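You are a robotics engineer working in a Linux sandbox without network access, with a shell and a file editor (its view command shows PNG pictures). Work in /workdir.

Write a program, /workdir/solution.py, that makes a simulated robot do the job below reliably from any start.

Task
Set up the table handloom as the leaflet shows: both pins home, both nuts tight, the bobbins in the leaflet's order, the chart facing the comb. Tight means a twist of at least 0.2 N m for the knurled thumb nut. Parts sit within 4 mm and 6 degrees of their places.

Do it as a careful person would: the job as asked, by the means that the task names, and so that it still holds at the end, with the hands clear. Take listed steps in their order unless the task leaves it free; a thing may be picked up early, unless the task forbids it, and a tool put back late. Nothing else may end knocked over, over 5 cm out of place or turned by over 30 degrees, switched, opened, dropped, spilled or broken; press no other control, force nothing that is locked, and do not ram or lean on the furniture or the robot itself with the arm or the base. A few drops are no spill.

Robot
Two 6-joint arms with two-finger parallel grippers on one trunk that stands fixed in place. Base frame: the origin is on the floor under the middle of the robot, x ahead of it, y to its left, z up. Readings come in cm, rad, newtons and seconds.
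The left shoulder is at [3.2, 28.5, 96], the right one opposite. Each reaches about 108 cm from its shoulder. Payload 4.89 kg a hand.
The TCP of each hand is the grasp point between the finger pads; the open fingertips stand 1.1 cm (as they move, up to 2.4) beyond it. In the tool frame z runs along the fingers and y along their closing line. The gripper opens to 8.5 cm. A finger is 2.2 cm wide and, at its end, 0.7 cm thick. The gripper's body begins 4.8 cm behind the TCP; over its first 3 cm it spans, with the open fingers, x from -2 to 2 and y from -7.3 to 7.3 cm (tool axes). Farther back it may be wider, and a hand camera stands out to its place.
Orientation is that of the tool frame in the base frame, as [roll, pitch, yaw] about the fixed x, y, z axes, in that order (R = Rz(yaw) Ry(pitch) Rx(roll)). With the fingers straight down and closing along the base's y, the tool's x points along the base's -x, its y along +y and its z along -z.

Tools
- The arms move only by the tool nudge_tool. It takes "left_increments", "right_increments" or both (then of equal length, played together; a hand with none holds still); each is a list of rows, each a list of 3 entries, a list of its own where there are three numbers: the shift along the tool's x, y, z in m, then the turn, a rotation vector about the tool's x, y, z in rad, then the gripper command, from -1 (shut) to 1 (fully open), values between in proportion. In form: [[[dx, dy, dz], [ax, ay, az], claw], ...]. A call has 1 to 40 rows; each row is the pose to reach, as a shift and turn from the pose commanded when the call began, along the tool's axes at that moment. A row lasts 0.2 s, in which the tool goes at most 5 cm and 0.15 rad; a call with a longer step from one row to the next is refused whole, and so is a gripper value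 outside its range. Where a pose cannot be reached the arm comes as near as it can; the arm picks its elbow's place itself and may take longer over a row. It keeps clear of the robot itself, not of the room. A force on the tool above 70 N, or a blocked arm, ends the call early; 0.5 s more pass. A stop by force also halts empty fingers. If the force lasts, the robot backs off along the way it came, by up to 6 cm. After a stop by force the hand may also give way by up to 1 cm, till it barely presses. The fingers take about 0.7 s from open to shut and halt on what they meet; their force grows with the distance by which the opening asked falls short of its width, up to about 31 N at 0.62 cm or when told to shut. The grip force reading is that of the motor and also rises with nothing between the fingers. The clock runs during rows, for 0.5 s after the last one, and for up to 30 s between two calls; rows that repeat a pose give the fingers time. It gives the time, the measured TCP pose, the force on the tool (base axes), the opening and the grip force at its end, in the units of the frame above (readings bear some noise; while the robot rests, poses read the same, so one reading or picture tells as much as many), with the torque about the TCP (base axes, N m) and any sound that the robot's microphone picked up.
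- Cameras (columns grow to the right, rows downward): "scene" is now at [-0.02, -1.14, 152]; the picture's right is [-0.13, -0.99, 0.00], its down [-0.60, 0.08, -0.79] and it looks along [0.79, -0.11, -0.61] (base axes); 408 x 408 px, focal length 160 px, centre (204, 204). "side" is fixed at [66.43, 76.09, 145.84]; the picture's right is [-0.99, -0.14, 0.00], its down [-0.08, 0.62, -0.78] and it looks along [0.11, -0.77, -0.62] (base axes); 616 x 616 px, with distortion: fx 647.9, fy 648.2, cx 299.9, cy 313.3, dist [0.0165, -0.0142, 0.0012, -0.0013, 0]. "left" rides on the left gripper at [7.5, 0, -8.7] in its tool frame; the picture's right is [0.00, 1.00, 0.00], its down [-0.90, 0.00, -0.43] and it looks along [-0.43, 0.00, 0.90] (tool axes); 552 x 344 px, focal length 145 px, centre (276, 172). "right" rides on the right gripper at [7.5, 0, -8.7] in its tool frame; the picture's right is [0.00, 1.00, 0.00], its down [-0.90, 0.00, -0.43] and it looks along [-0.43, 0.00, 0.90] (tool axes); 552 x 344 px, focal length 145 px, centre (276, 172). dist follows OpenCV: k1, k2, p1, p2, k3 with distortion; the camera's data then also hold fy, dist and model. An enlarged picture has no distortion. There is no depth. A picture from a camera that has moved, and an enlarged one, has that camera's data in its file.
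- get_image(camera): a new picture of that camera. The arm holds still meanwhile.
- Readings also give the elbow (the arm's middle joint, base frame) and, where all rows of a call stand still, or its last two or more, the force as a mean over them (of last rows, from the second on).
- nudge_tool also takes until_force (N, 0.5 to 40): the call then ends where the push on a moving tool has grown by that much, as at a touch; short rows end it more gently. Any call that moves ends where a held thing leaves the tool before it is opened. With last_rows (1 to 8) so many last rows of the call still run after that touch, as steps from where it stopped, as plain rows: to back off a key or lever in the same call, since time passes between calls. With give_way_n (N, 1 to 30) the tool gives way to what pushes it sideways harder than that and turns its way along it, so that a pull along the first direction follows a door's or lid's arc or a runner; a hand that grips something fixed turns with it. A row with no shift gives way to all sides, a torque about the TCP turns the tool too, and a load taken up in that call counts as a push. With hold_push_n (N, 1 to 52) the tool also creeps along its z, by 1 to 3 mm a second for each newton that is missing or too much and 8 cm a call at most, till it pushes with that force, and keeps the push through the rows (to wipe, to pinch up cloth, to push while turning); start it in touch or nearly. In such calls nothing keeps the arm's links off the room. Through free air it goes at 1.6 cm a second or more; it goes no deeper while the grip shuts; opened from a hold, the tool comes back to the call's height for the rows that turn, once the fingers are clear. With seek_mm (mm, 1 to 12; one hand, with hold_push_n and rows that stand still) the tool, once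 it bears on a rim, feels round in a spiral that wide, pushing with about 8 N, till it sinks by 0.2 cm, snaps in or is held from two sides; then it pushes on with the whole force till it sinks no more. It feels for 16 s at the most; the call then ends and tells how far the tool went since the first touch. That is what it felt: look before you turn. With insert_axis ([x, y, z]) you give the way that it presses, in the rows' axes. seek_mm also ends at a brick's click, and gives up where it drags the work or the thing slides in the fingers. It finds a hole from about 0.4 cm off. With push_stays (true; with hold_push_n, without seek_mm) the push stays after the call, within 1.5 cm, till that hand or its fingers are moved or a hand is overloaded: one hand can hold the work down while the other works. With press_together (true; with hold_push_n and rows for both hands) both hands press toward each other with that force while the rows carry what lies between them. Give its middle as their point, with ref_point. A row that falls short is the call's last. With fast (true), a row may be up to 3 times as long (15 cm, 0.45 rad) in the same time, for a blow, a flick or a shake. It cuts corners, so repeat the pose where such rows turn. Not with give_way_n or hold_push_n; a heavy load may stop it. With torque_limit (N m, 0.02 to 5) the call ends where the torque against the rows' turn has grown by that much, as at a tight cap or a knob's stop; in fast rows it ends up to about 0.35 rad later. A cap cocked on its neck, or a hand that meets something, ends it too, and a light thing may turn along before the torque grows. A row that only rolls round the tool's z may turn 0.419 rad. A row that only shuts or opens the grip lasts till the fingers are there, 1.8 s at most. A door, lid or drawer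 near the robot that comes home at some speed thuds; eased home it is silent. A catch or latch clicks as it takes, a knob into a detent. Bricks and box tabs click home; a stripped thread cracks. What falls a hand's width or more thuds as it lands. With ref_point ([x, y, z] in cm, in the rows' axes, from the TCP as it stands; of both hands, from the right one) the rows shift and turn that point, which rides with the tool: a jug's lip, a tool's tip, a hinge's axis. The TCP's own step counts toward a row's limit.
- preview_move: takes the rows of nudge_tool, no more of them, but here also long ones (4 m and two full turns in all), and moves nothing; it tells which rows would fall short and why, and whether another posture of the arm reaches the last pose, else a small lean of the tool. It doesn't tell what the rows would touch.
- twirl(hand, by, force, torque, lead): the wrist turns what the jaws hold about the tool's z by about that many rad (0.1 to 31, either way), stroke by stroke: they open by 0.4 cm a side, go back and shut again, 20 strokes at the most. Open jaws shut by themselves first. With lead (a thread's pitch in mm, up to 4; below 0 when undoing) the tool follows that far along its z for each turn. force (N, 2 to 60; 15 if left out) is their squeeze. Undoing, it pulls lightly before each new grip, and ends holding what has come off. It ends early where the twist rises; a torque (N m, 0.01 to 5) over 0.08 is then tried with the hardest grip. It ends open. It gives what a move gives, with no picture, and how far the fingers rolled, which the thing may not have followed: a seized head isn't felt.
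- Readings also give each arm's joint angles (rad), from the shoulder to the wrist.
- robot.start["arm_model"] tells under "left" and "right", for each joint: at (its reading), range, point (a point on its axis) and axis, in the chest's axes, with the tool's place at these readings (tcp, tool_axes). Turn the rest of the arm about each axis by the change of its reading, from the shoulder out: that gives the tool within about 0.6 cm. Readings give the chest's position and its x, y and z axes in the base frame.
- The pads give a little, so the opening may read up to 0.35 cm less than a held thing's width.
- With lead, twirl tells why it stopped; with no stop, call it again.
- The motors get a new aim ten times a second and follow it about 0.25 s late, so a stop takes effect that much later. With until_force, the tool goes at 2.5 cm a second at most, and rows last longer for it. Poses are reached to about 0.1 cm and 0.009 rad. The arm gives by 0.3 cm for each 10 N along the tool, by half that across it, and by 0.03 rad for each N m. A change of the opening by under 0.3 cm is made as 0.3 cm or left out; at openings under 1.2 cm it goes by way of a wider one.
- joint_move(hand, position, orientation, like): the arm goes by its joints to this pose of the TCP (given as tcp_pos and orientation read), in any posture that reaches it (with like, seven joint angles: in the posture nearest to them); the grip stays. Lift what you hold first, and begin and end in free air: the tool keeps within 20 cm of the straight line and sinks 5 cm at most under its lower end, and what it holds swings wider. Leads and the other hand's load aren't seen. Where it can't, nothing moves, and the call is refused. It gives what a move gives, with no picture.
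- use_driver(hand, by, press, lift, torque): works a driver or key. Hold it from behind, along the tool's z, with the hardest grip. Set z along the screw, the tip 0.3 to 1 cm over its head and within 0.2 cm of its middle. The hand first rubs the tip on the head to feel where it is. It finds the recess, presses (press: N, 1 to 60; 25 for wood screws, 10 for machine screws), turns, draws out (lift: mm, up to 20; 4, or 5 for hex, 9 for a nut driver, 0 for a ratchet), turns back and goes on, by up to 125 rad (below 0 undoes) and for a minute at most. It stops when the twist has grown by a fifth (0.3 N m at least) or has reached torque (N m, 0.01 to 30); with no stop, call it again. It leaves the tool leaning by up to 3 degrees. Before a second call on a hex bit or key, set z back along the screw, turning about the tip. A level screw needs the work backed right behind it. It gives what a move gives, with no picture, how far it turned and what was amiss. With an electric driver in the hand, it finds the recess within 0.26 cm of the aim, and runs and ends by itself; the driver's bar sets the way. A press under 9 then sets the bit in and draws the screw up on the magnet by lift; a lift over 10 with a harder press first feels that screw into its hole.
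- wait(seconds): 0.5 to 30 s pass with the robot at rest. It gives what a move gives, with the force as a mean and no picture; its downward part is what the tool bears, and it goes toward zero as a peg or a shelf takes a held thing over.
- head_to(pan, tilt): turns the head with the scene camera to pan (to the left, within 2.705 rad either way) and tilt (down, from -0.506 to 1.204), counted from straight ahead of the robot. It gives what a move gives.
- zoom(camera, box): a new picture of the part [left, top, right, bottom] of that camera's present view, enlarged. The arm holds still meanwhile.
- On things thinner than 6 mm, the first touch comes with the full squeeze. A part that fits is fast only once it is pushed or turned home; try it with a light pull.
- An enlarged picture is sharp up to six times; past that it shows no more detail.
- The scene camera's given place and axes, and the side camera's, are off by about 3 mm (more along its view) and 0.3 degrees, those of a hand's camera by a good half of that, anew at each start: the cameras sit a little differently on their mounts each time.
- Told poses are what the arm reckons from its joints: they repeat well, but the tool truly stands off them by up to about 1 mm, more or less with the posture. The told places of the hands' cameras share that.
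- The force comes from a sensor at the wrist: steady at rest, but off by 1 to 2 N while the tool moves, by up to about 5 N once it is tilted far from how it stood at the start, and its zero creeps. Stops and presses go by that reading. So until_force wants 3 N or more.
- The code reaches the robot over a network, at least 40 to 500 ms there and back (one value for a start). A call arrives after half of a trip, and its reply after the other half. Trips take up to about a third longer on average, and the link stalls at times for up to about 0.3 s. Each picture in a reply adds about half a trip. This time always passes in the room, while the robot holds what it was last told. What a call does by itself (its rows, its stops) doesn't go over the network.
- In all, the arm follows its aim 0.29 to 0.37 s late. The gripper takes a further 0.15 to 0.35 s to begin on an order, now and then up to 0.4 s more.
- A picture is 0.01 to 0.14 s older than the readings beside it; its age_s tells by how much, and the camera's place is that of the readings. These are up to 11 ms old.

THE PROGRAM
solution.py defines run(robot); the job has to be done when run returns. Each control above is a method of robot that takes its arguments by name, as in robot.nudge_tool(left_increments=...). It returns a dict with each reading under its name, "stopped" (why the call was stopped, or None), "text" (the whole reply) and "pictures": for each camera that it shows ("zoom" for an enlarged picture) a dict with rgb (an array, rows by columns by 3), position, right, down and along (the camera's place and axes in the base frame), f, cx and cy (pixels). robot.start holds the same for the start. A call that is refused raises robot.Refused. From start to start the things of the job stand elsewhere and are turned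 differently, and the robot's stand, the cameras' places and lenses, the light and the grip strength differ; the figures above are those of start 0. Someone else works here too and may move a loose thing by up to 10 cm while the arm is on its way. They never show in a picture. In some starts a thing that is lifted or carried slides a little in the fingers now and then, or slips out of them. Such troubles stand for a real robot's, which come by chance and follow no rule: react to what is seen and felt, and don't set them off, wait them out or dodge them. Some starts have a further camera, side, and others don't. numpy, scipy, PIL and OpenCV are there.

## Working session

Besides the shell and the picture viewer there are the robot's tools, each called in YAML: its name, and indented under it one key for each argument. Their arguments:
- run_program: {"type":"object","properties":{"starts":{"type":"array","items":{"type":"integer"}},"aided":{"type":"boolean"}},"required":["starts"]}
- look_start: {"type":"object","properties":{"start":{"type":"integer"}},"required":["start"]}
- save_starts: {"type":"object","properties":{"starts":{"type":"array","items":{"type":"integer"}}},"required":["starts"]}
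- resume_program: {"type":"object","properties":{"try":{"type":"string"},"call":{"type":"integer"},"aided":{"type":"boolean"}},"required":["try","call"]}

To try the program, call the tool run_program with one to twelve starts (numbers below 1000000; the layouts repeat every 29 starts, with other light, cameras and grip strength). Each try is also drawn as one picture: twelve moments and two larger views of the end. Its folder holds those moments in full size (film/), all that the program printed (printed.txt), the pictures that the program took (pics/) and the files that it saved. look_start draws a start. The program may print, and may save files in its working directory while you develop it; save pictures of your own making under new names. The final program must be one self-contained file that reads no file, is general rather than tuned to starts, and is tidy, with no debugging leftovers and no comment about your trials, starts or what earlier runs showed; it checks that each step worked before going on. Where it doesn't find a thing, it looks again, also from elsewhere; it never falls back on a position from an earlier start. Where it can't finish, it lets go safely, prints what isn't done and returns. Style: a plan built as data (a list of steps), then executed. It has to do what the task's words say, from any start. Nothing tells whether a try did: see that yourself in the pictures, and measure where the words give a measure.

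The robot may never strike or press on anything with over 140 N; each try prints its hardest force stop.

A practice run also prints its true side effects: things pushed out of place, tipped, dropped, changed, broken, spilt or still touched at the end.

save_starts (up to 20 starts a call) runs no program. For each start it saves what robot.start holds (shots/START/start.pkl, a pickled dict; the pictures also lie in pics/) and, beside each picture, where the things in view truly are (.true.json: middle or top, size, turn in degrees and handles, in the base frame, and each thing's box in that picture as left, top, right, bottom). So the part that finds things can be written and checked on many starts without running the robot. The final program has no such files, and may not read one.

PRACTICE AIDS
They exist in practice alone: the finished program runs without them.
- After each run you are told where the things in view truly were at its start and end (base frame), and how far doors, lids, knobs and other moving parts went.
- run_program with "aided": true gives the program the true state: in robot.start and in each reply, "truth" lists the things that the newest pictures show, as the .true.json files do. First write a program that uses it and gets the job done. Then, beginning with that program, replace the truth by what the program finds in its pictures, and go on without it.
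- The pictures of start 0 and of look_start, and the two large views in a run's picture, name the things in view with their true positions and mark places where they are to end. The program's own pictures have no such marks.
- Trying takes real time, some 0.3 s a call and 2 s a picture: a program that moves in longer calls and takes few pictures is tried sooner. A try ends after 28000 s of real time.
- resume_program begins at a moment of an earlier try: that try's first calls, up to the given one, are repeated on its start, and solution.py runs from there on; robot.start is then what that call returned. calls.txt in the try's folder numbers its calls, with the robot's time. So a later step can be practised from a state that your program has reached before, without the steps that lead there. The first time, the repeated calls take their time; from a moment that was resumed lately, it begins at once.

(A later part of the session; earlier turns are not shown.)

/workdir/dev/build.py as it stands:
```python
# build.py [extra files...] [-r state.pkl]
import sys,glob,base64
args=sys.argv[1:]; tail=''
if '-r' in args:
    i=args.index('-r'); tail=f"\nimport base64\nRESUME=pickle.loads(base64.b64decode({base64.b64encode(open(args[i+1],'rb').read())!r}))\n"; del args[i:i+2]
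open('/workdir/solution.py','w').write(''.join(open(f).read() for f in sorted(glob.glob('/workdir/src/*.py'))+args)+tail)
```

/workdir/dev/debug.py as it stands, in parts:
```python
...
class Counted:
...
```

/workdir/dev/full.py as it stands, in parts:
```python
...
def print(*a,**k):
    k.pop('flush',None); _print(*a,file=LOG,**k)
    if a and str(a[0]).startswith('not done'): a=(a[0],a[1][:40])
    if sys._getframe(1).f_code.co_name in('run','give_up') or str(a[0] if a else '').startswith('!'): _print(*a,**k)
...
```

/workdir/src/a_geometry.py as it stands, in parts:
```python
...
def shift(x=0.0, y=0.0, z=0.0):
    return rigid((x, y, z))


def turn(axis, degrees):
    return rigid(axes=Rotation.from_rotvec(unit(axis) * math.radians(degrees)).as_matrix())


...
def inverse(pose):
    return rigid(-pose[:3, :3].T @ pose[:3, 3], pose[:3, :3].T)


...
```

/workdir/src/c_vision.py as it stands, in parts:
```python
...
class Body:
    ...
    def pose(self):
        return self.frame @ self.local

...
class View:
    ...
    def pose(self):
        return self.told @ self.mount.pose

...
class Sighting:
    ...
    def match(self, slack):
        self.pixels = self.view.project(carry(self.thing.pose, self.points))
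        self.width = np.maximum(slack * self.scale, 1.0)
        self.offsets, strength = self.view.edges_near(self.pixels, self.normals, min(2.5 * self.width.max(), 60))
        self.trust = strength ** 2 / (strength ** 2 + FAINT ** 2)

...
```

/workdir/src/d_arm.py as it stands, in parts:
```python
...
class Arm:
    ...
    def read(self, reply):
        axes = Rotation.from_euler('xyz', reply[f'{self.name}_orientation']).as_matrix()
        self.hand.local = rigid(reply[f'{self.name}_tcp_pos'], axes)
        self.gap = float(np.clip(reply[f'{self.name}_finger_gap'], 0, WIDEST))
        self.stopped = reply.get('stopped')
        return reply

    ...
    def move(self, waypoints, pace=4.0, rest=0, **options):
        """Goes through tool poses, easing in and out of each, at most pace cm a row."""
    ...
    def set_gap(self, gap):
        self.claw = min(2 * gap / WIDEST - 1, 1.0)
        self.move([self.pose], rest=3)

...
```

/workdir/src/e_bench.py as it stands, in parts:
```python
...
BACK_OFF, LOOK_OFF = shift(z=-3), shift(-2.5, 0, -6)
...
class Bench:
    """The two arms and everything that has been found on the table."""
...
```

```bash
cd /workdir; python3 - <<'E'
import re,pickle,numpy as np,glob
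from scipy.spatial.transform import Rotation as R
np.set_printoptions(precision=2,suppress=True)
for f in sorted(glob.glob('runs/022*/log.txt')):
    L=open(f).read().split('\n')
    for i,l in enumerate(L):
        if l.startswith('  is_seated chart') or l.startswith('  is_seated comb'):
            m=re.match(r'\s*t[\d.]+ (left|right) -> \[(.*?)\]\[(.*?)\] err(.*)',L[i-2])
            if not m: continue
            k=int(re.match(r'\s*fit(\d+)',L[i-1])[1]); s=pickle.load(open(f.replace('log.txt',f'fit{k:03d}.pkl'),'rb'))
            p=np.array(m[2].split(),float); e=np.array(m[3].split(),float); A=R.from_euler('xyz',e,degrees=True).as_matrix()
            if 'chart' in l: print(f[9:17],m[1],p,e,'stand-off in tool',A.T@(s['arms'][m[1]=='right']['pose'][:3,3]-p),m[4][:44],l.split()[2])
E
```

```text
start304 left [83.31  3.26 84.5 ] [179.9   0.1 -86.4] stand-off in tool [-2.5   0.05 -6.13] [ 0.01 -0.04  0.16] F[-1.5, 0.8, 4.9] gap0.4 True
start305 left [88.45 -3.1  84.29] [-179.9   30.4   89.6] stand-off in tool [-2.63 -0.04 -6.14] [-0.03 -0.04  0.15] F[-0.7, -0.1, 4.7] gap0. True
start306 left [88.02 -6.43 84.3 ] [179.9  29.5  95.2] stand-off in tool [-2.57  0.04 -6.14] [0.   0.04 0.18] F[1.3, 0.4, 2.7] gap0.41  False
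start306 right [88.25 -4.39 83.79] [179.7  26.1 -86.9] stand-off in tool [-2.58  0.03 -6.14] [ 0.03 -0.    0.22] F[1.9, 1.1, 3.1] gap0.41 True
start307 left [ 82.97 -10.92  84.45] [179.9 -15.3 -90.6] stand-off in tool [-2.4  -0.04 -6.21] [ 0.01 -0.02  0.19] F[0.0, 1.2, 3.8] gap0.42 True
start308 left [84.86 -1.09 84.37] [179.5 -15.  -80.6] stand-off in tool [-2.46 -0.02 -6.21] [0.03 0.03 0.19] F[-0.3, 0.4, 4.2] gap0.4  False
start309 left [89.47  1.9  84.44] [-179.8   14.6   90.9] stand-off in tool [-1.77 -1.7  -6.58] [0.02 0.04 0.18] F[0.4, -0.7, 3.0] gap0.41  True
start312 left [85.12 -0.75 84.55] [179.8 -15.3 -84.2] stand-off in tool [-2.49 -0.   -6.03] [ 0.06 -0.04  0.12] F[0.4, 0.0, 2.0] gap0.4  True
start313 left [ 89.9  -14.7   84.29] [-179.7   45.   104.2] stand-off in tool [-2.61  0.02 -6.06] [-0.01  0.    0.12] F[0.2, -0.4, 3.3] gap0.4 True
start314 left [80.21  2.03 84.59] [179.5  -0.3 -92. ] stand-off in tool [-2.52  0.03 -6.11] [ 0.02 -0.01  0.09] F[2.4, -0.3, 1.8] gap0.4 True
start315 left [86.38 -1.86 84.49] [179.6 -15.3 -90.2] stand-off in tool [-2.5  -0.04 -6.12] [0.01 0.05 0.12] F[0.0, -1.4, 2.9] gap0.4  True
start316 left [78.64  6.51 84.47] [-179.8    0.1   88.1] stand-off in tool [-2.45 -0.01 -6.18] [ 0.04 -0.02  0.2 ] F[0.6, 0.8, 5.3] gap0.4  True
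```

```bash
cd /workdir; cat > solution.py <<'E'
def run(robot):
    r=robot.zoom(camera='scene',box=[150,150,260,260])
    for t in r['truth']:
        if 'chart' in str(t) or 'base' in str(t.get('name','')): print(t)
E
sed -n 143,153p runs/022_start308/calls.txt
```

```text
143 262.1 s zoom
144 262.5 s zoom
145 262.9 s zoom
146 267.7 s nudge_tool
147 268.8 s nudge_tool
148 271.0 s nudge_tool
149 273.3 s nudge_tool
150 273.6 s zoom
151 274.1 s zoom
152 274.5 s zoom
153 282.1 s nudge_tool
```

resume_program:
  try: "022_start308"
  call: 152
  aided: true

```text
start 308: the program ran to its end; ended at 275 s after 1 calls; force stops 0; side effects: none; picture: runs/023_start308/film.png
truly, at the start (base frame, cm): loom base middle [79.0, -2.2, 76.6], turned -80.0 degrees; locking pin middle [63.3, 35.5, 75.4], turned -2.0 degrees; loom upright middle [85.3, 23.6, 85.7], turned -92.0 degrees; locking pin middle [62.7, 22.1, 75.4], turned -2.0 degrees; loom upright middle [85.8, 36.6, 85.7], turned -92.0 degrees; warp beam middle [74.5, -29.0, 76.7], turned 0.0 degrees; warp beam middle [74.5, -34.0, 76.7], turned 0.0 degrees; head rail middle [80.5, -22.1, 77.4], turned -5.0 degrees; heddle rod middle [74.5, -42.5, 76.1], turned 0.0 degrees; red wool bobbin middle [69.2, 26.6, 76.4], turned -92.0 degrees; blue wool bobbin middle [69.0, 22.2, 76.4], turned -92.0 degrees; yellow wool bobbin middle [69.6, 35.4, 76.4], turned -92.0 degrees; cream wool bobbin middle [69.8, 39.8, 76.4], turned -92.0 degrees; green wool bobbin middle [68.8, 17.8, 76.4], turned -92.0 degrees; black wool bobbin middle [69.4, 31.0, 76.4], turned -92.0 degrees; carpet chart middle [77.2, 34.4, 79.6], turned -92.0 degrees
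truly, at the end (base frame, cm): loom base middle [79.2, -2.1, 76.6], turned -80.0 degrees; locking pin middle [80.0, -12.7, 77.3], turned -81.0 degrees; loom upright middle [77.5, 8.2, 86.9], turned -80.0 degrees; locking pin middle [76.5, 8.0, 77.3], turned -80.0 degrees; loom upright middle [81.0, -12.5, 86.9], turned -81.0 degrees; warp beam middle [74.5, -29.0, 76.7], turned 0.0 degrees; warp beam middle [74.5, -34.0, 76.7], turned 0.0 degrees; head rail middle [80.5, -22.1, 77.4], turned -5.0 degrees; heddle rod middle [74.5, -42.5, 76.1], turned 0.0 degrees; red wool bobbin middle [69.2, 26.6, 76.4], turned -92.0 degrees; blue wool bobbin middle [69.0, 22.2, 76.4], turned -92.0 degrees; yellow wool bobbin middle [69.6, 35.4, 76.4], turned -92.0 degrees; cream wool bobbin middle [69.8, 39.8, 76.4], turned -92.0 degrees; green wool bobbin middle [68.8, 17.8, 76.4], turned -92.0 degrees; black wool bobbin middle [69.4, 31.0, 76.4], turned -92.0 degrees; carpet chart middle [85.2, -1.1, 80.8], turned -80.0 degrees
{'name': 'loom base', 'centre': [79.2, -2.1, 76.6], 'size': [27.0, 14.4, 5.2], 'yaw': -80.0, 'tilt': 0, 'foot_top_z': [74.0, 79.2]}
{'name': 'carpet chart', 'centre': [85.2, -1.1, 80.8], 'size': [8.0, 0.4, 10.0], 'yaw': -80.0, 'tilt': 5, 'foot_top_z': [75.8, 85.8]}
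```

```bash
cd /workdir; cat > dev/x.py <<'E'

def run(robot):
    robot=Counted(robot); bench=Bench(robot); arm=bench.arms[0]; arm.claw=-1; T=arm.pose.copy(); rng=np.random.default_rng(1)
    def tilt():
        r=robot.zoom(camera='scene',box=[150,150,260,260]); t=[t for t in r['truth'] if 'chart' in t['name']]
        return f"{t[0]['tilt']}@{t[0]['centre'][0]}" if t else '?'
    for k in range(18):
        mode='ABC'[k%3]; out=[]
        if mode=='A': arm.set_gap(1.8)
        if mode=='B': arm.set_gap(0.75); out.append(f'g{arm.gap}'); arm.move([arm.pose],rest=2); arm.set_gap(2.6)
        if mode=='C': arm.set_gap(2.6)
        out.append(tilt()); arm.move([T@shift(z=-3),T@LOOK_OFF],pace=1.5); out.append(tilt()); print(k,mode,out,flush=True)
        arm.set_gap(3.0); e=rng.normal(size=2)*(0.05,0.4); U=T@shift(y=e[0])@turn(X,e[1]); arm.move([U@shift(z=-5),U],pace=1.0); arm.set_gap(0); print('   regrip',e,arm.gap,end=' ')
E
python3 dev/build.py dev/debug.py dev/x.py
```

```text
(no output)
```

resume_program:
  try: "022_start308"
  call: 147
  aided: true

```text
start 308: the program ran to its end; ended at 534 s after 141 calls; force stops 0; side effects: table loom chart is still touched; picture: runs/024_start308/film.png
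truly, at the start (base frame, cm): loom base middle [79.0, -2.2, 76.6], turned -80.0 degrees; locking pin middle [63.3, 35.5, 75.4], turned -2.0 degrees; loom upright middle [85.3, 23.6, 85.7], turned -92.0 degrees; locking pin middle [62.7, 22.1, 75.4], turned -2.0 degrees; loom upright middle [85.8, 36.6, 85.7], turned -92.0 degrees; warp beam middle [74.5, -29.0, 76.7], turned 0.0 degrees; warp beam middle [74.5, -34.0, 76.7], turned 0.0 degrees; head rail middle [80.5, -22.1, 77.4], turned -5.0 degrees; heddle rod middle [74.5, -42.5, 76.1], turned 0.0 degrees; red wool bobbin middle [69.2, 26.6, 76.4], turned -92.0 degrees; blue wool bobbin middle [69.0, 22.2, 76.4], turned -92.0 degrees; yellow wool bobbin middle [69.6, 35.4, 76.4], turned -92.0 degrees; cream wool bobbin middle [69.8, 39.8, 76.4], turned -92.0 degrees; green wool bobbin middle [68.8, 17.8, 76.4], turned -92.0 degrees; black wool bobbin middle [69.4, 31.0, 76.4], turned -92.0 degrees; carpet chart middle [77.2, 34.4, 79.6], turned -92.0 degrees
truly, at the end (base frame, cm): loom base middle [79.2, -2.2, 76.6], turned -80.0 degrees; locking pin middle [80.0, -12.7, 77.3], turned -81.0 degrees; loom upright middle [77.4, 8.2, 86.9], turned -80.0 degrees; locking pin middle [76.5, 8.0, 77.3], turned -80.0 degrees; loom upright middle [80.9, -12.5, 86.9], turned -81.0 degrees; warp beam middle [74.5, -29.0, 76.7], turned 0.0 degrees; warp beam middle [74.5, -34.0, 76.7], turned 0.0 degrees; head rail middle [80.5, -22.1, 77.4], turned -5.0 degrees; heddle rod middle [74.5, -42.5, 76.1], turned 0.0 degrees; red wool bobbin middle [69.2, 26.6, 76.4], turned -92.0 degrees; blue wool bobbin middle [69.0, 22.2, 76.4], turned -92.0 degrees; yellow wool bobbin middle [69.6, 35.4, 76.4], turned -92.0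 degrees; cream wool bobbin middle [69.8, 39.8, 76.4], turned -92.0 degrees; green wool bobbin middle [68.8, 17.8, 76.4], turned -92.0 degrees; black wool bobbin middle [69.4, 31.0, 76.4], turned -92.0 degrees; carpet chart middle [84.8, -1.1, 80.8], turned -81.0 degrees
0 A ['0@84.8', '0@84.8']
   regrip [0.02 0.33] 0.4 1 B ['g0.8', '5@85.2', '5@85.2']
   regrip [ 0.02 -0.52] 0.4 2 C ['0@84.9', '0@84.8']
   regrip [0.05 0.18] 0.4 3 A ['5@85.2', '4@85.2']
   regrip [-0.03  0.23] 0.4 4 B ['g0.8', '0@84.8', '0@84.8']
   regrip [0.02 0.12] 0.4 5 C ['1@84.9', '0@84.8']
   regrip [0.   0.22] 0.4 6 A ['5@85.2', '5@85.2']
   regrip [-0.04 -0.07] 0.4 7 B ['g0.8', '5@85.2', '5@85.2']
   regrip [-0.02  0.24] 0.4 8 C ['0@84.8', '0@84.8']
   regrip [ 0.   -0.12] 0.4 9 A ['0@84.8', '0@84.8']
   regrip [-0.04 -0.1 ] 0.4 10 B ['g0.8', '5@85.2', '5@85.2']
   regrip [ 0.   -0.11] 0.4 11 C ['0@84.8', '0@84.8']
   regrip [0.06 0.4 ] 0.4 12 A ['5@85.2', '5@85.2']
   regrip [-0.14 -0.76] 0.4 13 B ['g0.8', '5@85.2', '5@85.2']
   regrip [-0.01 -0.17] 0.4 14 C ['0@84.8', '0@84.8']
   regrip [0.01 0.09] 0.4 15 A ['0@84.8', '0@84.8']
   regrip [ 0.11 -0.44] 0.4 16 B ['g0.8', '0@84.7', '0@84.7']
   regrip [-0.02  0.82] 0.4 17 C ['0@84.8', '0@84.8']
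   regrip [0.03 0.27] 0.4
```

```bash
cd /workdir; cat > dev/x.py <<'E'

def run(robot):
    robot=Counted(robot); bench=Bench(robot); arm=bench.arms[0]; arm.claw=-1; T=arm.pose.copy(); rng=np.random.default_rng(2); R={}
    def tilt():
        r=robot.zoom(camera='scene',box=[150,150,260,260]); t=[t for t in r['truth'] if 'chart' in t['name']]
        return (f"{t[0]['tilt']}"+('' if t[0]['tilt']<2 else 'b' if t[0]['centre'][0]>84.9 else 'f')) if t else '?'
    arm.set_gap(3); foot=shift(84.85,-1.1,75.8); side=T[:3,0]*(1,1,0)
    for rep,up,opening,lean in itertools.product(range(3),(0,1.4,2.6),(1.8,3.2),(-0.8,0,0.8)):
        U=shift(z=up)@foot@turn(side,lean)@inverse(foot)@T@shift(y=rng.normal()*0.03)
        arm.move([U],pace=1.0); arm.set_gap(0); arm.set_gap(opening); R.setdefault((up,opening,lean),[]).append(tilt())
        if opening<3: arm.set_gap(3.2)
    print('side',side); 
    for k,v in R.items(): print(k,*v)
E
python3 dev/build.py dev/debug.py dev/x.py
```

```text
(no output)
```

resume_program:
  try: "022_start308"
  call: 147
  aided: true

```text
start 308: the program ran to its end; ended at 670 s after 247 calls; force stops 0; side effects: none; picture: runs/025_start308/film.png
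truly, at the start (base frame, cm): loom base middle [79.0, -2.2, 76.6], turned -80.0 degrees; locking pin middle [63.3, 35.5, 75.4], turned -2.0 degrees; loom upright middle [85.3, 23.6, 85.7], turned -92.0 degrees; locking pin middle [62.7, 22.1, 75.4], turned -2.0 degrees; loom upright middle [85.8, 36.6, 85.7], turned -92.0 degrees; warp beam middle [74.5, -29.0, 76.7], turned 0.0 degrees; warp beam middle [74.5, -34.0, 76.7], turned 0.0 degrees; head rail middle [80.5, -22.1, 77.4], turned -5.0 degrees; heddle rod middle [74.5, -42.5, 76.1], turned 0.0 degrees; red wool bobbin middle [69.2, 26.6, 76.4], turned -92.0 degrees; blue wool bobbin middle [69.0, 22.2, 76.4], turned -92.0 degrees; yellow wool bobbin middle [69.6, 35.4, 76.4], turned -92.0 degrees; cream wool bobbin middle [69.8, 39.8, 76.4], turned -92.0 degrees; green wool bobbin middle [68.8, 17.8, 76.4], turned -92.0 degrees; black wool bobbin middle [69.4, 31.0, 76.4], turned -92.0 degrees; carpet chart middle [77.2, 34.4, 79.6], turned -92.0 degrees
truly, at the end (base frame, cm): loom base middle [79.2, -2.2, 76.6], turned -80.0 degrees; locking pin middle [80.0, -12.7, 77.3], turned -81.0 degrees; loom upright middle [77.5, 8.2, 86.9], turned -80.0 degrees; locking pin middle [76.5, 8.0, 77.3], turned -80.0 degrees; loom upright middle [81.0, -12.5, 86.9], turned -81.0 degrees; warp beam middle [74.5, -29.0, 76.7], turned 0.0 degrees; warp beam middle [74.5, -34.0, 76.7], turned 0.0 degrees; head rail middle [80.5, -22.1, 77.4], turned -5.0 degrees; heddle rod middle [74.5, -42.5, 76.1], turned 0.0 degrees; red wool bobbin middle [69.2, 26.6, 76.4], turned -92.0 degrees; blue wool bobbin middle [69.0, 22.2, 76.4], turned -92.0 degrees; yellow wool bobbin middle [69.6, 35.4, 76.4], turned -92.0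 degrees; cream wool bobbin middle [69.8, 39.8, 76.4], turned -92.0 degrees; green wool bobbin middle [68.8, 17.8, 76.4], turned -92.0 degrees; black wool bobbin middle [69.4, 31.0, 76.4], turned -92.0 degrees; carpet chart middle [84.8, -1.3, 80.8], turned -80.0 degrees
side [ 0.16 -0.95  0.  ]
(0, 1.8, -0.8) 5b 0 0
(0, 1.8, 0) 0 0 0
(0, 1.8, 0.8) 0 0 0
(0, 3.2, -0.8) 0 5b 0
(0, 3.2, 0) 0 0 0
(0, 3.2, 0.8) 0 0 0
(1.4, 1.8, -0.8) 0 5b 0
(1.4, 1.8, 0) 0 5b 0
(1.4, 1.8, 0.8) 0 0 0
(1.4, 3.2, -0.8) 0 0 0
(1.4, 3.2, 0) 0 0 0
(1.4, 3.2, 0.8) 2f 0 0
(2.6, 1.8, -0.8) 1 0 0
(2.6, 1.8, 0) 4f 0 0
(2.6, 1.8, 0.8) 3b 1 0
(2.6, 3.2, -0.8) 5b 0 0
(2.6, 3.2, 0) 0 0 0
(2.6, 3.2, 0.8) 0 0 0
```

```bash
cd /workdir; dev/L 022_start304 "== put the right pin" 34 230; echo; dev/L 022_start309 "== put the right nut" 26 200; echo;  dev/L 022_start306 "== put the back rod" 14 200
```

```text
== put the right pin in place call 90 t152.9 cpu35
 > close_in t152.9 left
  fit16 pin 0.69/1.7 d[-0.01 -0.04 -0.01][-0.1 -0.2 -0.1]
  t166.5 left -> [65.97 35.61 77.58][-180.    22.5  -90.9] err[-0.06 -0.02 -0.02] F[-0.5, -0.9, -0.1] gap2.97 
 > line_up t170.7 left right pin
  fit17 base 0.56/5.8 d[ 0.22  0.04 -0.  ][ 0.   0.  -0.1]; pin 0.69/3.9 d[ 0.21 -0.01 -0.01][-0.  -0.1 -0.2]
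 > find_in_hand t176.4 left
  find_in_hand pin None support 0.68 moved [ 0. -0.  0.] 0.0deg [0.68 0.69 0.69]
  t183.1 left -> [72.24 -7.59 79.63][ 180.    22.5 -179.7] err[ 0.02 -0.03  0.03] F[-0.9, -1.6, -1.8] gap1.61 
  fit18 base 0.62/4.2 d[ 0.18  0.02 -0.02][-0.1 -0.1  1.5]; pin 0.72/3.1 d[-0.1   0.1  -0.33][ 1.  -0.9  1.4]
  is_seated pin False support 0.61 moved [-0.21 -0.05  0.25] 1.7deg [0.7  0.4  0.61 0.3  0.24]
put the right pin in place: the right pin is not in its seat
== find the parts and read the leaflet call 107 t187.7 cpu36
== put the right pin in place call 123 t196.9 cpu38
  fit19 base 0.68/4.5 d[ 0.12 -0.1  -0.01][ 0. -0.  0.]; pin 0.81/3.8 d[ 0.06 -0.04 -0.03][0.1 0.7 0.5]
  is_seated pin False support 0.69 moved [-0.04  0.07 -0.03] 2.3deg [0.73 0.39 0.69 0.38 0.29]
 > close_in t208.6 left
  fit20 pin 0.73/1.6 d[ 0.11  0.09 -0.2 ][ 0.4 -0.5  1. ]
  t221.9 left -> [72.3  -7.65 78.89][ 179.6   30.9 -178.1] err[-0.02  0.02  0.05] F[-0.9, -0.8, 0.4] gap2.97 
 > line_up t227.3 left right pin
  fit21 base 0.60/6.4 d[0.1  0.2  0.06][ 0.1  0.  -0.2]; pin 0.71/3.8 d[0.1  0.06 0.11][ 0.  -0.8 -0.1]
 > find_in_hand t228.4 left
  find_in_hand pin None support 0.70 moved [-0. -0.  0.] 0.0deg [0.7  0.74 0.74 0.33]
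  t235.1 left -> [73.   -7.68 79.19][-180.    29.3 -178. ] err[ 0.01  0.03 -0.03] F[-2.2, -1.4, -1.9] gap1.61 
  fit22 base 0.63/4.1 d[ 0.02 -0.    0.03][-0.  -0.   1.3]; pin 0.78/1.6 d[-0.05 -0.06 -0.34][ 0.8 -0.5  0.8]
  is_seated pin True support 0.68 moved [-0.18  0.02  0.37] 0.9deg [0.68 0.5  0.55 0.25 0.2 ]
== put the comb in place call 145 t239.4 cpu40
 > close_in t239.4 left
  fit23 comb 0.74/2.4 d[-0.04  0.03 -0.02][ 0.3 -0.1  0.8]
  t252.7 left -> [79.43 25.32 81.73][180.   15.  178.8] err[ 0.03  0.01 -0.01] F[-0.1, -0.6, 0.4] gap2.97 
 > find_in_hand t256.9 left
  find_in_hand comb None support 0.73 moved [ 0.08 -0.02  0.01] 0.8deg [0.73 0.73 0.59 0.44 0.48 0.4  0.39]
  pic24
 > line_up t256.9 left comb

== put the right nut in place call 332 t807.7 cpu71
 > close_in t807.7 left
  fit50 nut 0.70/2.8 d[-0.04 -0.05  0.08][-0.  -0.1 -0. ]
  t821.0 left -> [93.44 29.54 77.89][ 180.    15.1 -180. ] err[-0.03  0.01  0.02] F[-0.4, -0.6, 0.0] gap3.96 
 > lay_down t824.9 left
 > set_down t824.9 left
  t835.1 left -> [72.34  0.   77.14][180.   15.1 180. ] err[-0.05 -0.    0.18] F[0.0, -1.5, 0.2] gap2.67 stopped in row 10 (left hand): the force on the tool changed by as much as was asked; the comma
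 > close_in t845.2 right
  fit51 nut 0.75/2.8 d[-0.23 -0.14  0.29][ 0. -0. -0.]
  t854.9 right -> [72.77 -0.14 77.35][-180.    0. -135.] err[0.31 0.1  4.18] F[0.0, -1.1, 0.3] gap4.0 stopped in row 4 (right hand): the force on the tool changed by as much as was asked; the commande
put the right nut in place: the fingers met something on the way to the nut
== find the parts and read the leaflet call 350 t856.8 cpu77
== put the right nut in place call 366 t865.0 cpu79
 > close_in t872.9 right
  fit52 nut 0.77/2.8 d[-0.04 -0.26  0.28][-0. -0.  0.]
  t884.7 right -> [72.87 -0.27 77.69][-180.    0.  -60.] err[-0.   -0.04  0.03] F[-0.3, -1.0, 1.1] gap4.0 
 > line_up t888.4 right right nut
  fit53 base 0.66/6.3 d[-0.12 -0.18  0.04][-0.1  0.  -0. ]; nut 0.72/7.3 d[-0.07  0.04 -0.23][-0.1  0.   0. ]; upright 0.73/6.3 d[-0.15 -0.2   0.07][ 0.  -0.  -0.2]
 > find_in_hand t893.3 right
  find_in_hand nut None support 0.71 moved [ 0. -0.  0.] 0.0deg [0.71 0.73]
  fit54 base 0.65/6.3 d[-0.   -0.01 -0.04][ 0.  0. -0.]; nut 0.71/7.4 d[-0.03  0.02 -0.01][-0.1 -0.   0. ]; upright 0.72/6.3 d[-0.01 -0.02 -0.05][-0.  0. -0.]
 > find_in_hand t896.0 right
  find_in_hand nut None support 0.71 moved [-0.  0. -0.] 0.0deg [0.71 0.72]
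  t899.8 right -> [ 83.72 -11.75 100.62][179.9   0.1 -89.7] err[-0.03  0.07  0.71] F[-0.4, -0.8, 1.2] gap2.65 stopped in row 9 (right hand): the force on the tool changed by as much as was asked; the 
  t906.2 twirl 0.99 [ 83.7  -11.71 101.33][ 179.6    0.3 -147.1] gap4.07 
  fit55 base 0.70/6.6 d[-0.    0.1   0.06][-0.  0. -0.]; nut 0.73/7.9 d[-0.02 -0.06  0.02][-0.1 -0.  -0. ]; upright 0.73/6.6 d[0.01 0.13 0.07][ 0.1  0.  -0.5]

== put the back rod in place call 297 t509.1 cpu80
 > close_in t509.1 right
  fit44 rod 0.64/2.5 d[-0.16  0.12 -0.48][-13.1  -5.9   0.3]
  t525.4 right -> [ 82.14 -57.9   76.39][-165.    -0.6 -155. ] err[-0.    0.09  0.47] F[-1.1, 0.1, 0.8] gap2.33 stopped in row 9 (right hand): the force on the tool changed by as much as was asked; th
put the back rod in place: the fingers met something on the way to the rod
== find the parts and read the leaflet call 303 t527.6 cpu82
== put the back rod in place call 319 t534.2 cpu83
 > close_in t544.6 right
  fit45 rod 0.58/2.4 d[-0.06  0.12 -0.37][ 0.1 -0.1  0.7]
  t555.0 right -> [ 79.5  -59.66  76.46][ 180.    -0.6 -155. ] err[0.06 0.02 0.04] F[-0.4, 1.0, 2.8] gap2.33 
 > line_up t558.9 right back rod
  fit46 base 0.66/6.4 d[0.17 0.02 0.02][ 0.  -0.1 -0.1]; rod 0.72/7.0 d[ 0.13 -0.23  0.3 ][-1.  -0.2 -0.3]; upright 0.76/6.3 d[0.19 0.02 0.01][ 0.1  0.  -0.3]; upright 0.74/5.1 d[0.14 0.02 0.02][-0.  
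 > find_in_hand t567.7 right
  find_in_hand rod None support 0.72 moved [0. 0. 0.] 0.0deg [0.72 0.75 0.75]
```

```bash
cd /workdir; python3 - <<'E'
import re,glob
for f in sorted(glob.glob('runs/022*/log.txt')):
    L=open(f).read().split('\n')
    for i,l in enumerate(L):
        if l.startswith('  is_seated pin'):
            side=[x for x in L[:i] if x.startswith('== put')][-1].split()[3]
            m=re.search(r'\]\[(.*?)\] err(.*?\]) F(.*?\])',L[i-2]); b=re.search(r'base \S+ d(\[.*?\])(\[.*?\])',L[i-1])
            print(f[14:17],side[0],m and (m[1],m[2],m[3]),'stop' if 'stopped' in L[i-2] else '',b[1],b[2],l.split()[2],l[l.rindex('['):])
E
```

```text
304 l ('-180.    22.6 -179.7', '[-0.13  0.   -0.01]', '[-2.9, -1.1, -0.1]')  [ 0.07 -0.03  0.04] [-0.  -0.  -0.1] True [0.71 0.7  0.44 0.4  0.24]
304 r (' 180.    22.5 -179.7', '[ 0.02 -0.03  0.03]', '[-0.9, -1.6, -1.8]')  [ 0.18  0.02 -0.02] [-0.1 -0.1  1.5] False [0.7  0.4  0.61 0.3  0.24]
304 r None  [ 0.12 -0.1  -0.01] [ 0. -0.  0.] False [0.73 0.39 0.69 0.38 0.29]
304 r ('-180.    29.3 -178. ', '[ 0.01  0.03 -0.03]', '[-2.2, -1.4, -1.9]')  [ 0.02 -0.    0.03] [-0.  -0.   1.3] True [0.68 0.5  0.55 0.25 0.2 ]
305 l ('-179.7   22.4  176.9', '[-0.11 -0.05  0.01]', '[-4.7, 1.5, 0.6]')  [ 0.07 -0.09  0.05] [-0.  -0.  -0.4] True [0.69 0.69 0.4  0.35 0.22]
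305 r ('-179.8   23.7  176.9', '[0.06 0.05 0.02]', '[-2.8, -1.1, -3.5]')  [ 0.27 -0.05  0.17] [ 0.1 -0.1  0. ] True [0.69 0.52 0.33 0.21 0.18]
306 l ('-179.8   20.7 -176.1', '[-0.14 -0.03  0.06]', '[-3.5, -1.0, 1.9]')  [-0.09  0.01  0.07] [ 0.  -0.  -0.2] True [0.74 0.73 0.36 0.37 0.25]
306 r ('-179.9   29.9 -175.9', '[-0.01 -0.02  0.02]', '[0.1, -1.8, 0.7]')  [ 0.08 -0.07  0.06] [-0.  -0.1  0.9] True [0.7  0.51 0.51 0.23 0.19]
307 l ('-180.    22.4  179.7', '[-0.1  -0.1   0.04]', '[-4.6, 0.2, 2.2]')  [-0.11 -0.04  0.07] [-0.   0.  -0.4] True [0.73 0.72 0.43 0.4  0.27]
307 r ('-180.    22.7  179.2', '[-0.07 -0.09  0.02]', '[-3.5, -0.3, 2.1]')  [-0.07 -0.1   0.09] [-0.1  0.   0. ] True [0.7  0.68 0.46 0.33 0.21]
308 l ('-179.8   22.2 -170. ', '[-0.11 -0.01  0.08]', '[-5.0, 0.1, 0.9]')  [-0.1  -0.07  0.06] [ 0.   0.  -0.4] True [0.73 0.69 0.38 0.35 0.25]
308 r ('-180.    22.7 -170.6', '[-0.08 -0.04 -0.01]', '[-2.9, 1.1, -0.2]')  [-0.06 -0.04  0.06] [ 0.1 -0.   0.4] True [0.77 0.73 0.36 0.27 0.19]
309 l ('-179.9   21.8 -179.6', '[-0.11 -0.06  0.01]', '[-4.0, 0.8, 0.9]')  [0.03 0.01 0.05] [ 0.  -0.1 -0.4] True [0.74 0.73 0.42 0.34 0.26]
309 r ('180.   22.4 179.6', '[-0.13 -0.01  0.01]', '[-4.1, -2.4, 1.0]')  [-0.  -0.1  0.1] [-0.  -0.   0.5] True [0.75 0.72 0.4  0.32 0.2 ]
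311 l ('-180.    22.5 -170.2', '[-0.12 -0.02  0.01]', '[-6.5, -0.6, 1.5]')  [-0.01  0.01  0.07] [ 0.  -0.  -0.2] True [0.76 0.74 0.39 0.38 0.24]
311 r (' 179.9   22.9 -171.2', '[-0.11  0.03  0.06]', '[-4.1, -1.4, 0.0]')  [-0.1   0.    0.08] [-0.   0.   0.3] True [0.68 0.67 0.36 0.33 0.24]
312 l ('-179.9   22.2 -174. ', '[-0.16 -0.04  0.05]', '[-2.8, 1.9, 0.9]')  [-0.17  0.04  0.12] [-0.  -0.1 -0.2] True [0.74 0.73 0.37 0.33 0.23]
312 r (' 179.9   22.7 -174.5', '[-0.11 -0.09  0.04]', '[-3.5, 0.1, 0.1]')  [-0.14 -0.05  0.04] [ 0.  -0.   0.5] True [0.76 0.73 0.31 0.27 0.19]
313 l ('-179.9   22.4 -165.8', '[-0.11 -0.08  0.04]', '[-4.1, 0.6, 1.0]')  [-0.03 -0.07  0.08] [ 0.  -0.  -0.2] True [0.61 0.61 0.35 0.32 0.21]
313 r (' 180.    22.8 -166.4', '[-0.08 -0.05  0.  ]', '[-3.2, 0.0, 0.8]')  [-0.02  0.04  0.16] [ 0.  -0.   0.3] True [0.72 0.7  0.36 0.33 0.2 ]
314 l ('-180.    22.1  178.5', '[-0.12  0.03 -0.05]', '[-3.6, -0.8, -0.2]')  [0.03 0.   0.01] [-0.  -0.  -0.2] True [0.65 0.63 0.4  0.36 0.22]
314 r ('-179.9   23.1  177.9', '[-0.18  0.02  0.05]', '[-3.8, -1.1, -1.3]')  [-0.17 -0.02  0.1 ] [-0.  -0.1  0.2] True [0.63 0.59 0.35 0.32 0.21]
315 l ('-179.9   21.7 -179.6', '[-0.05  0.02  0.08]', '[-3.2, -0.8, 0.6]')  [-0.02  0.02  0.09] [-0.  -0.  -0.4] True [0.69 0.68 0.37 0.35 0.21]
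315 r ('-180.    22.9  179.6', '[-0.18  0.01 -0.03]', '[-3.2, -2.0, 0.1]')  [-0.06  0.    0.02] [ 0.  -0.   0.2] True [0.76 0.75 0.41 0.36 0.22]
316 l ('-179.9   22.4  178.3', '[-0.14 -0.01 -0.05]', '[-5.4, 0.3, 1.6]')  [-0.04  0.01  0.05] [-0.  -0.  -0.3] True [0.72 0.71 0.39 0.34 0.21]
316 r ('-179.9   22.7  177.9', '[-0.17  0.02  0.03]', '[-5.5, -1.1, 1.1]')  [-0.23 -0.05  0.07] [-0.1 -0.1  0.4] True [0.71 0.71 0.38 0.31 0.22]
```

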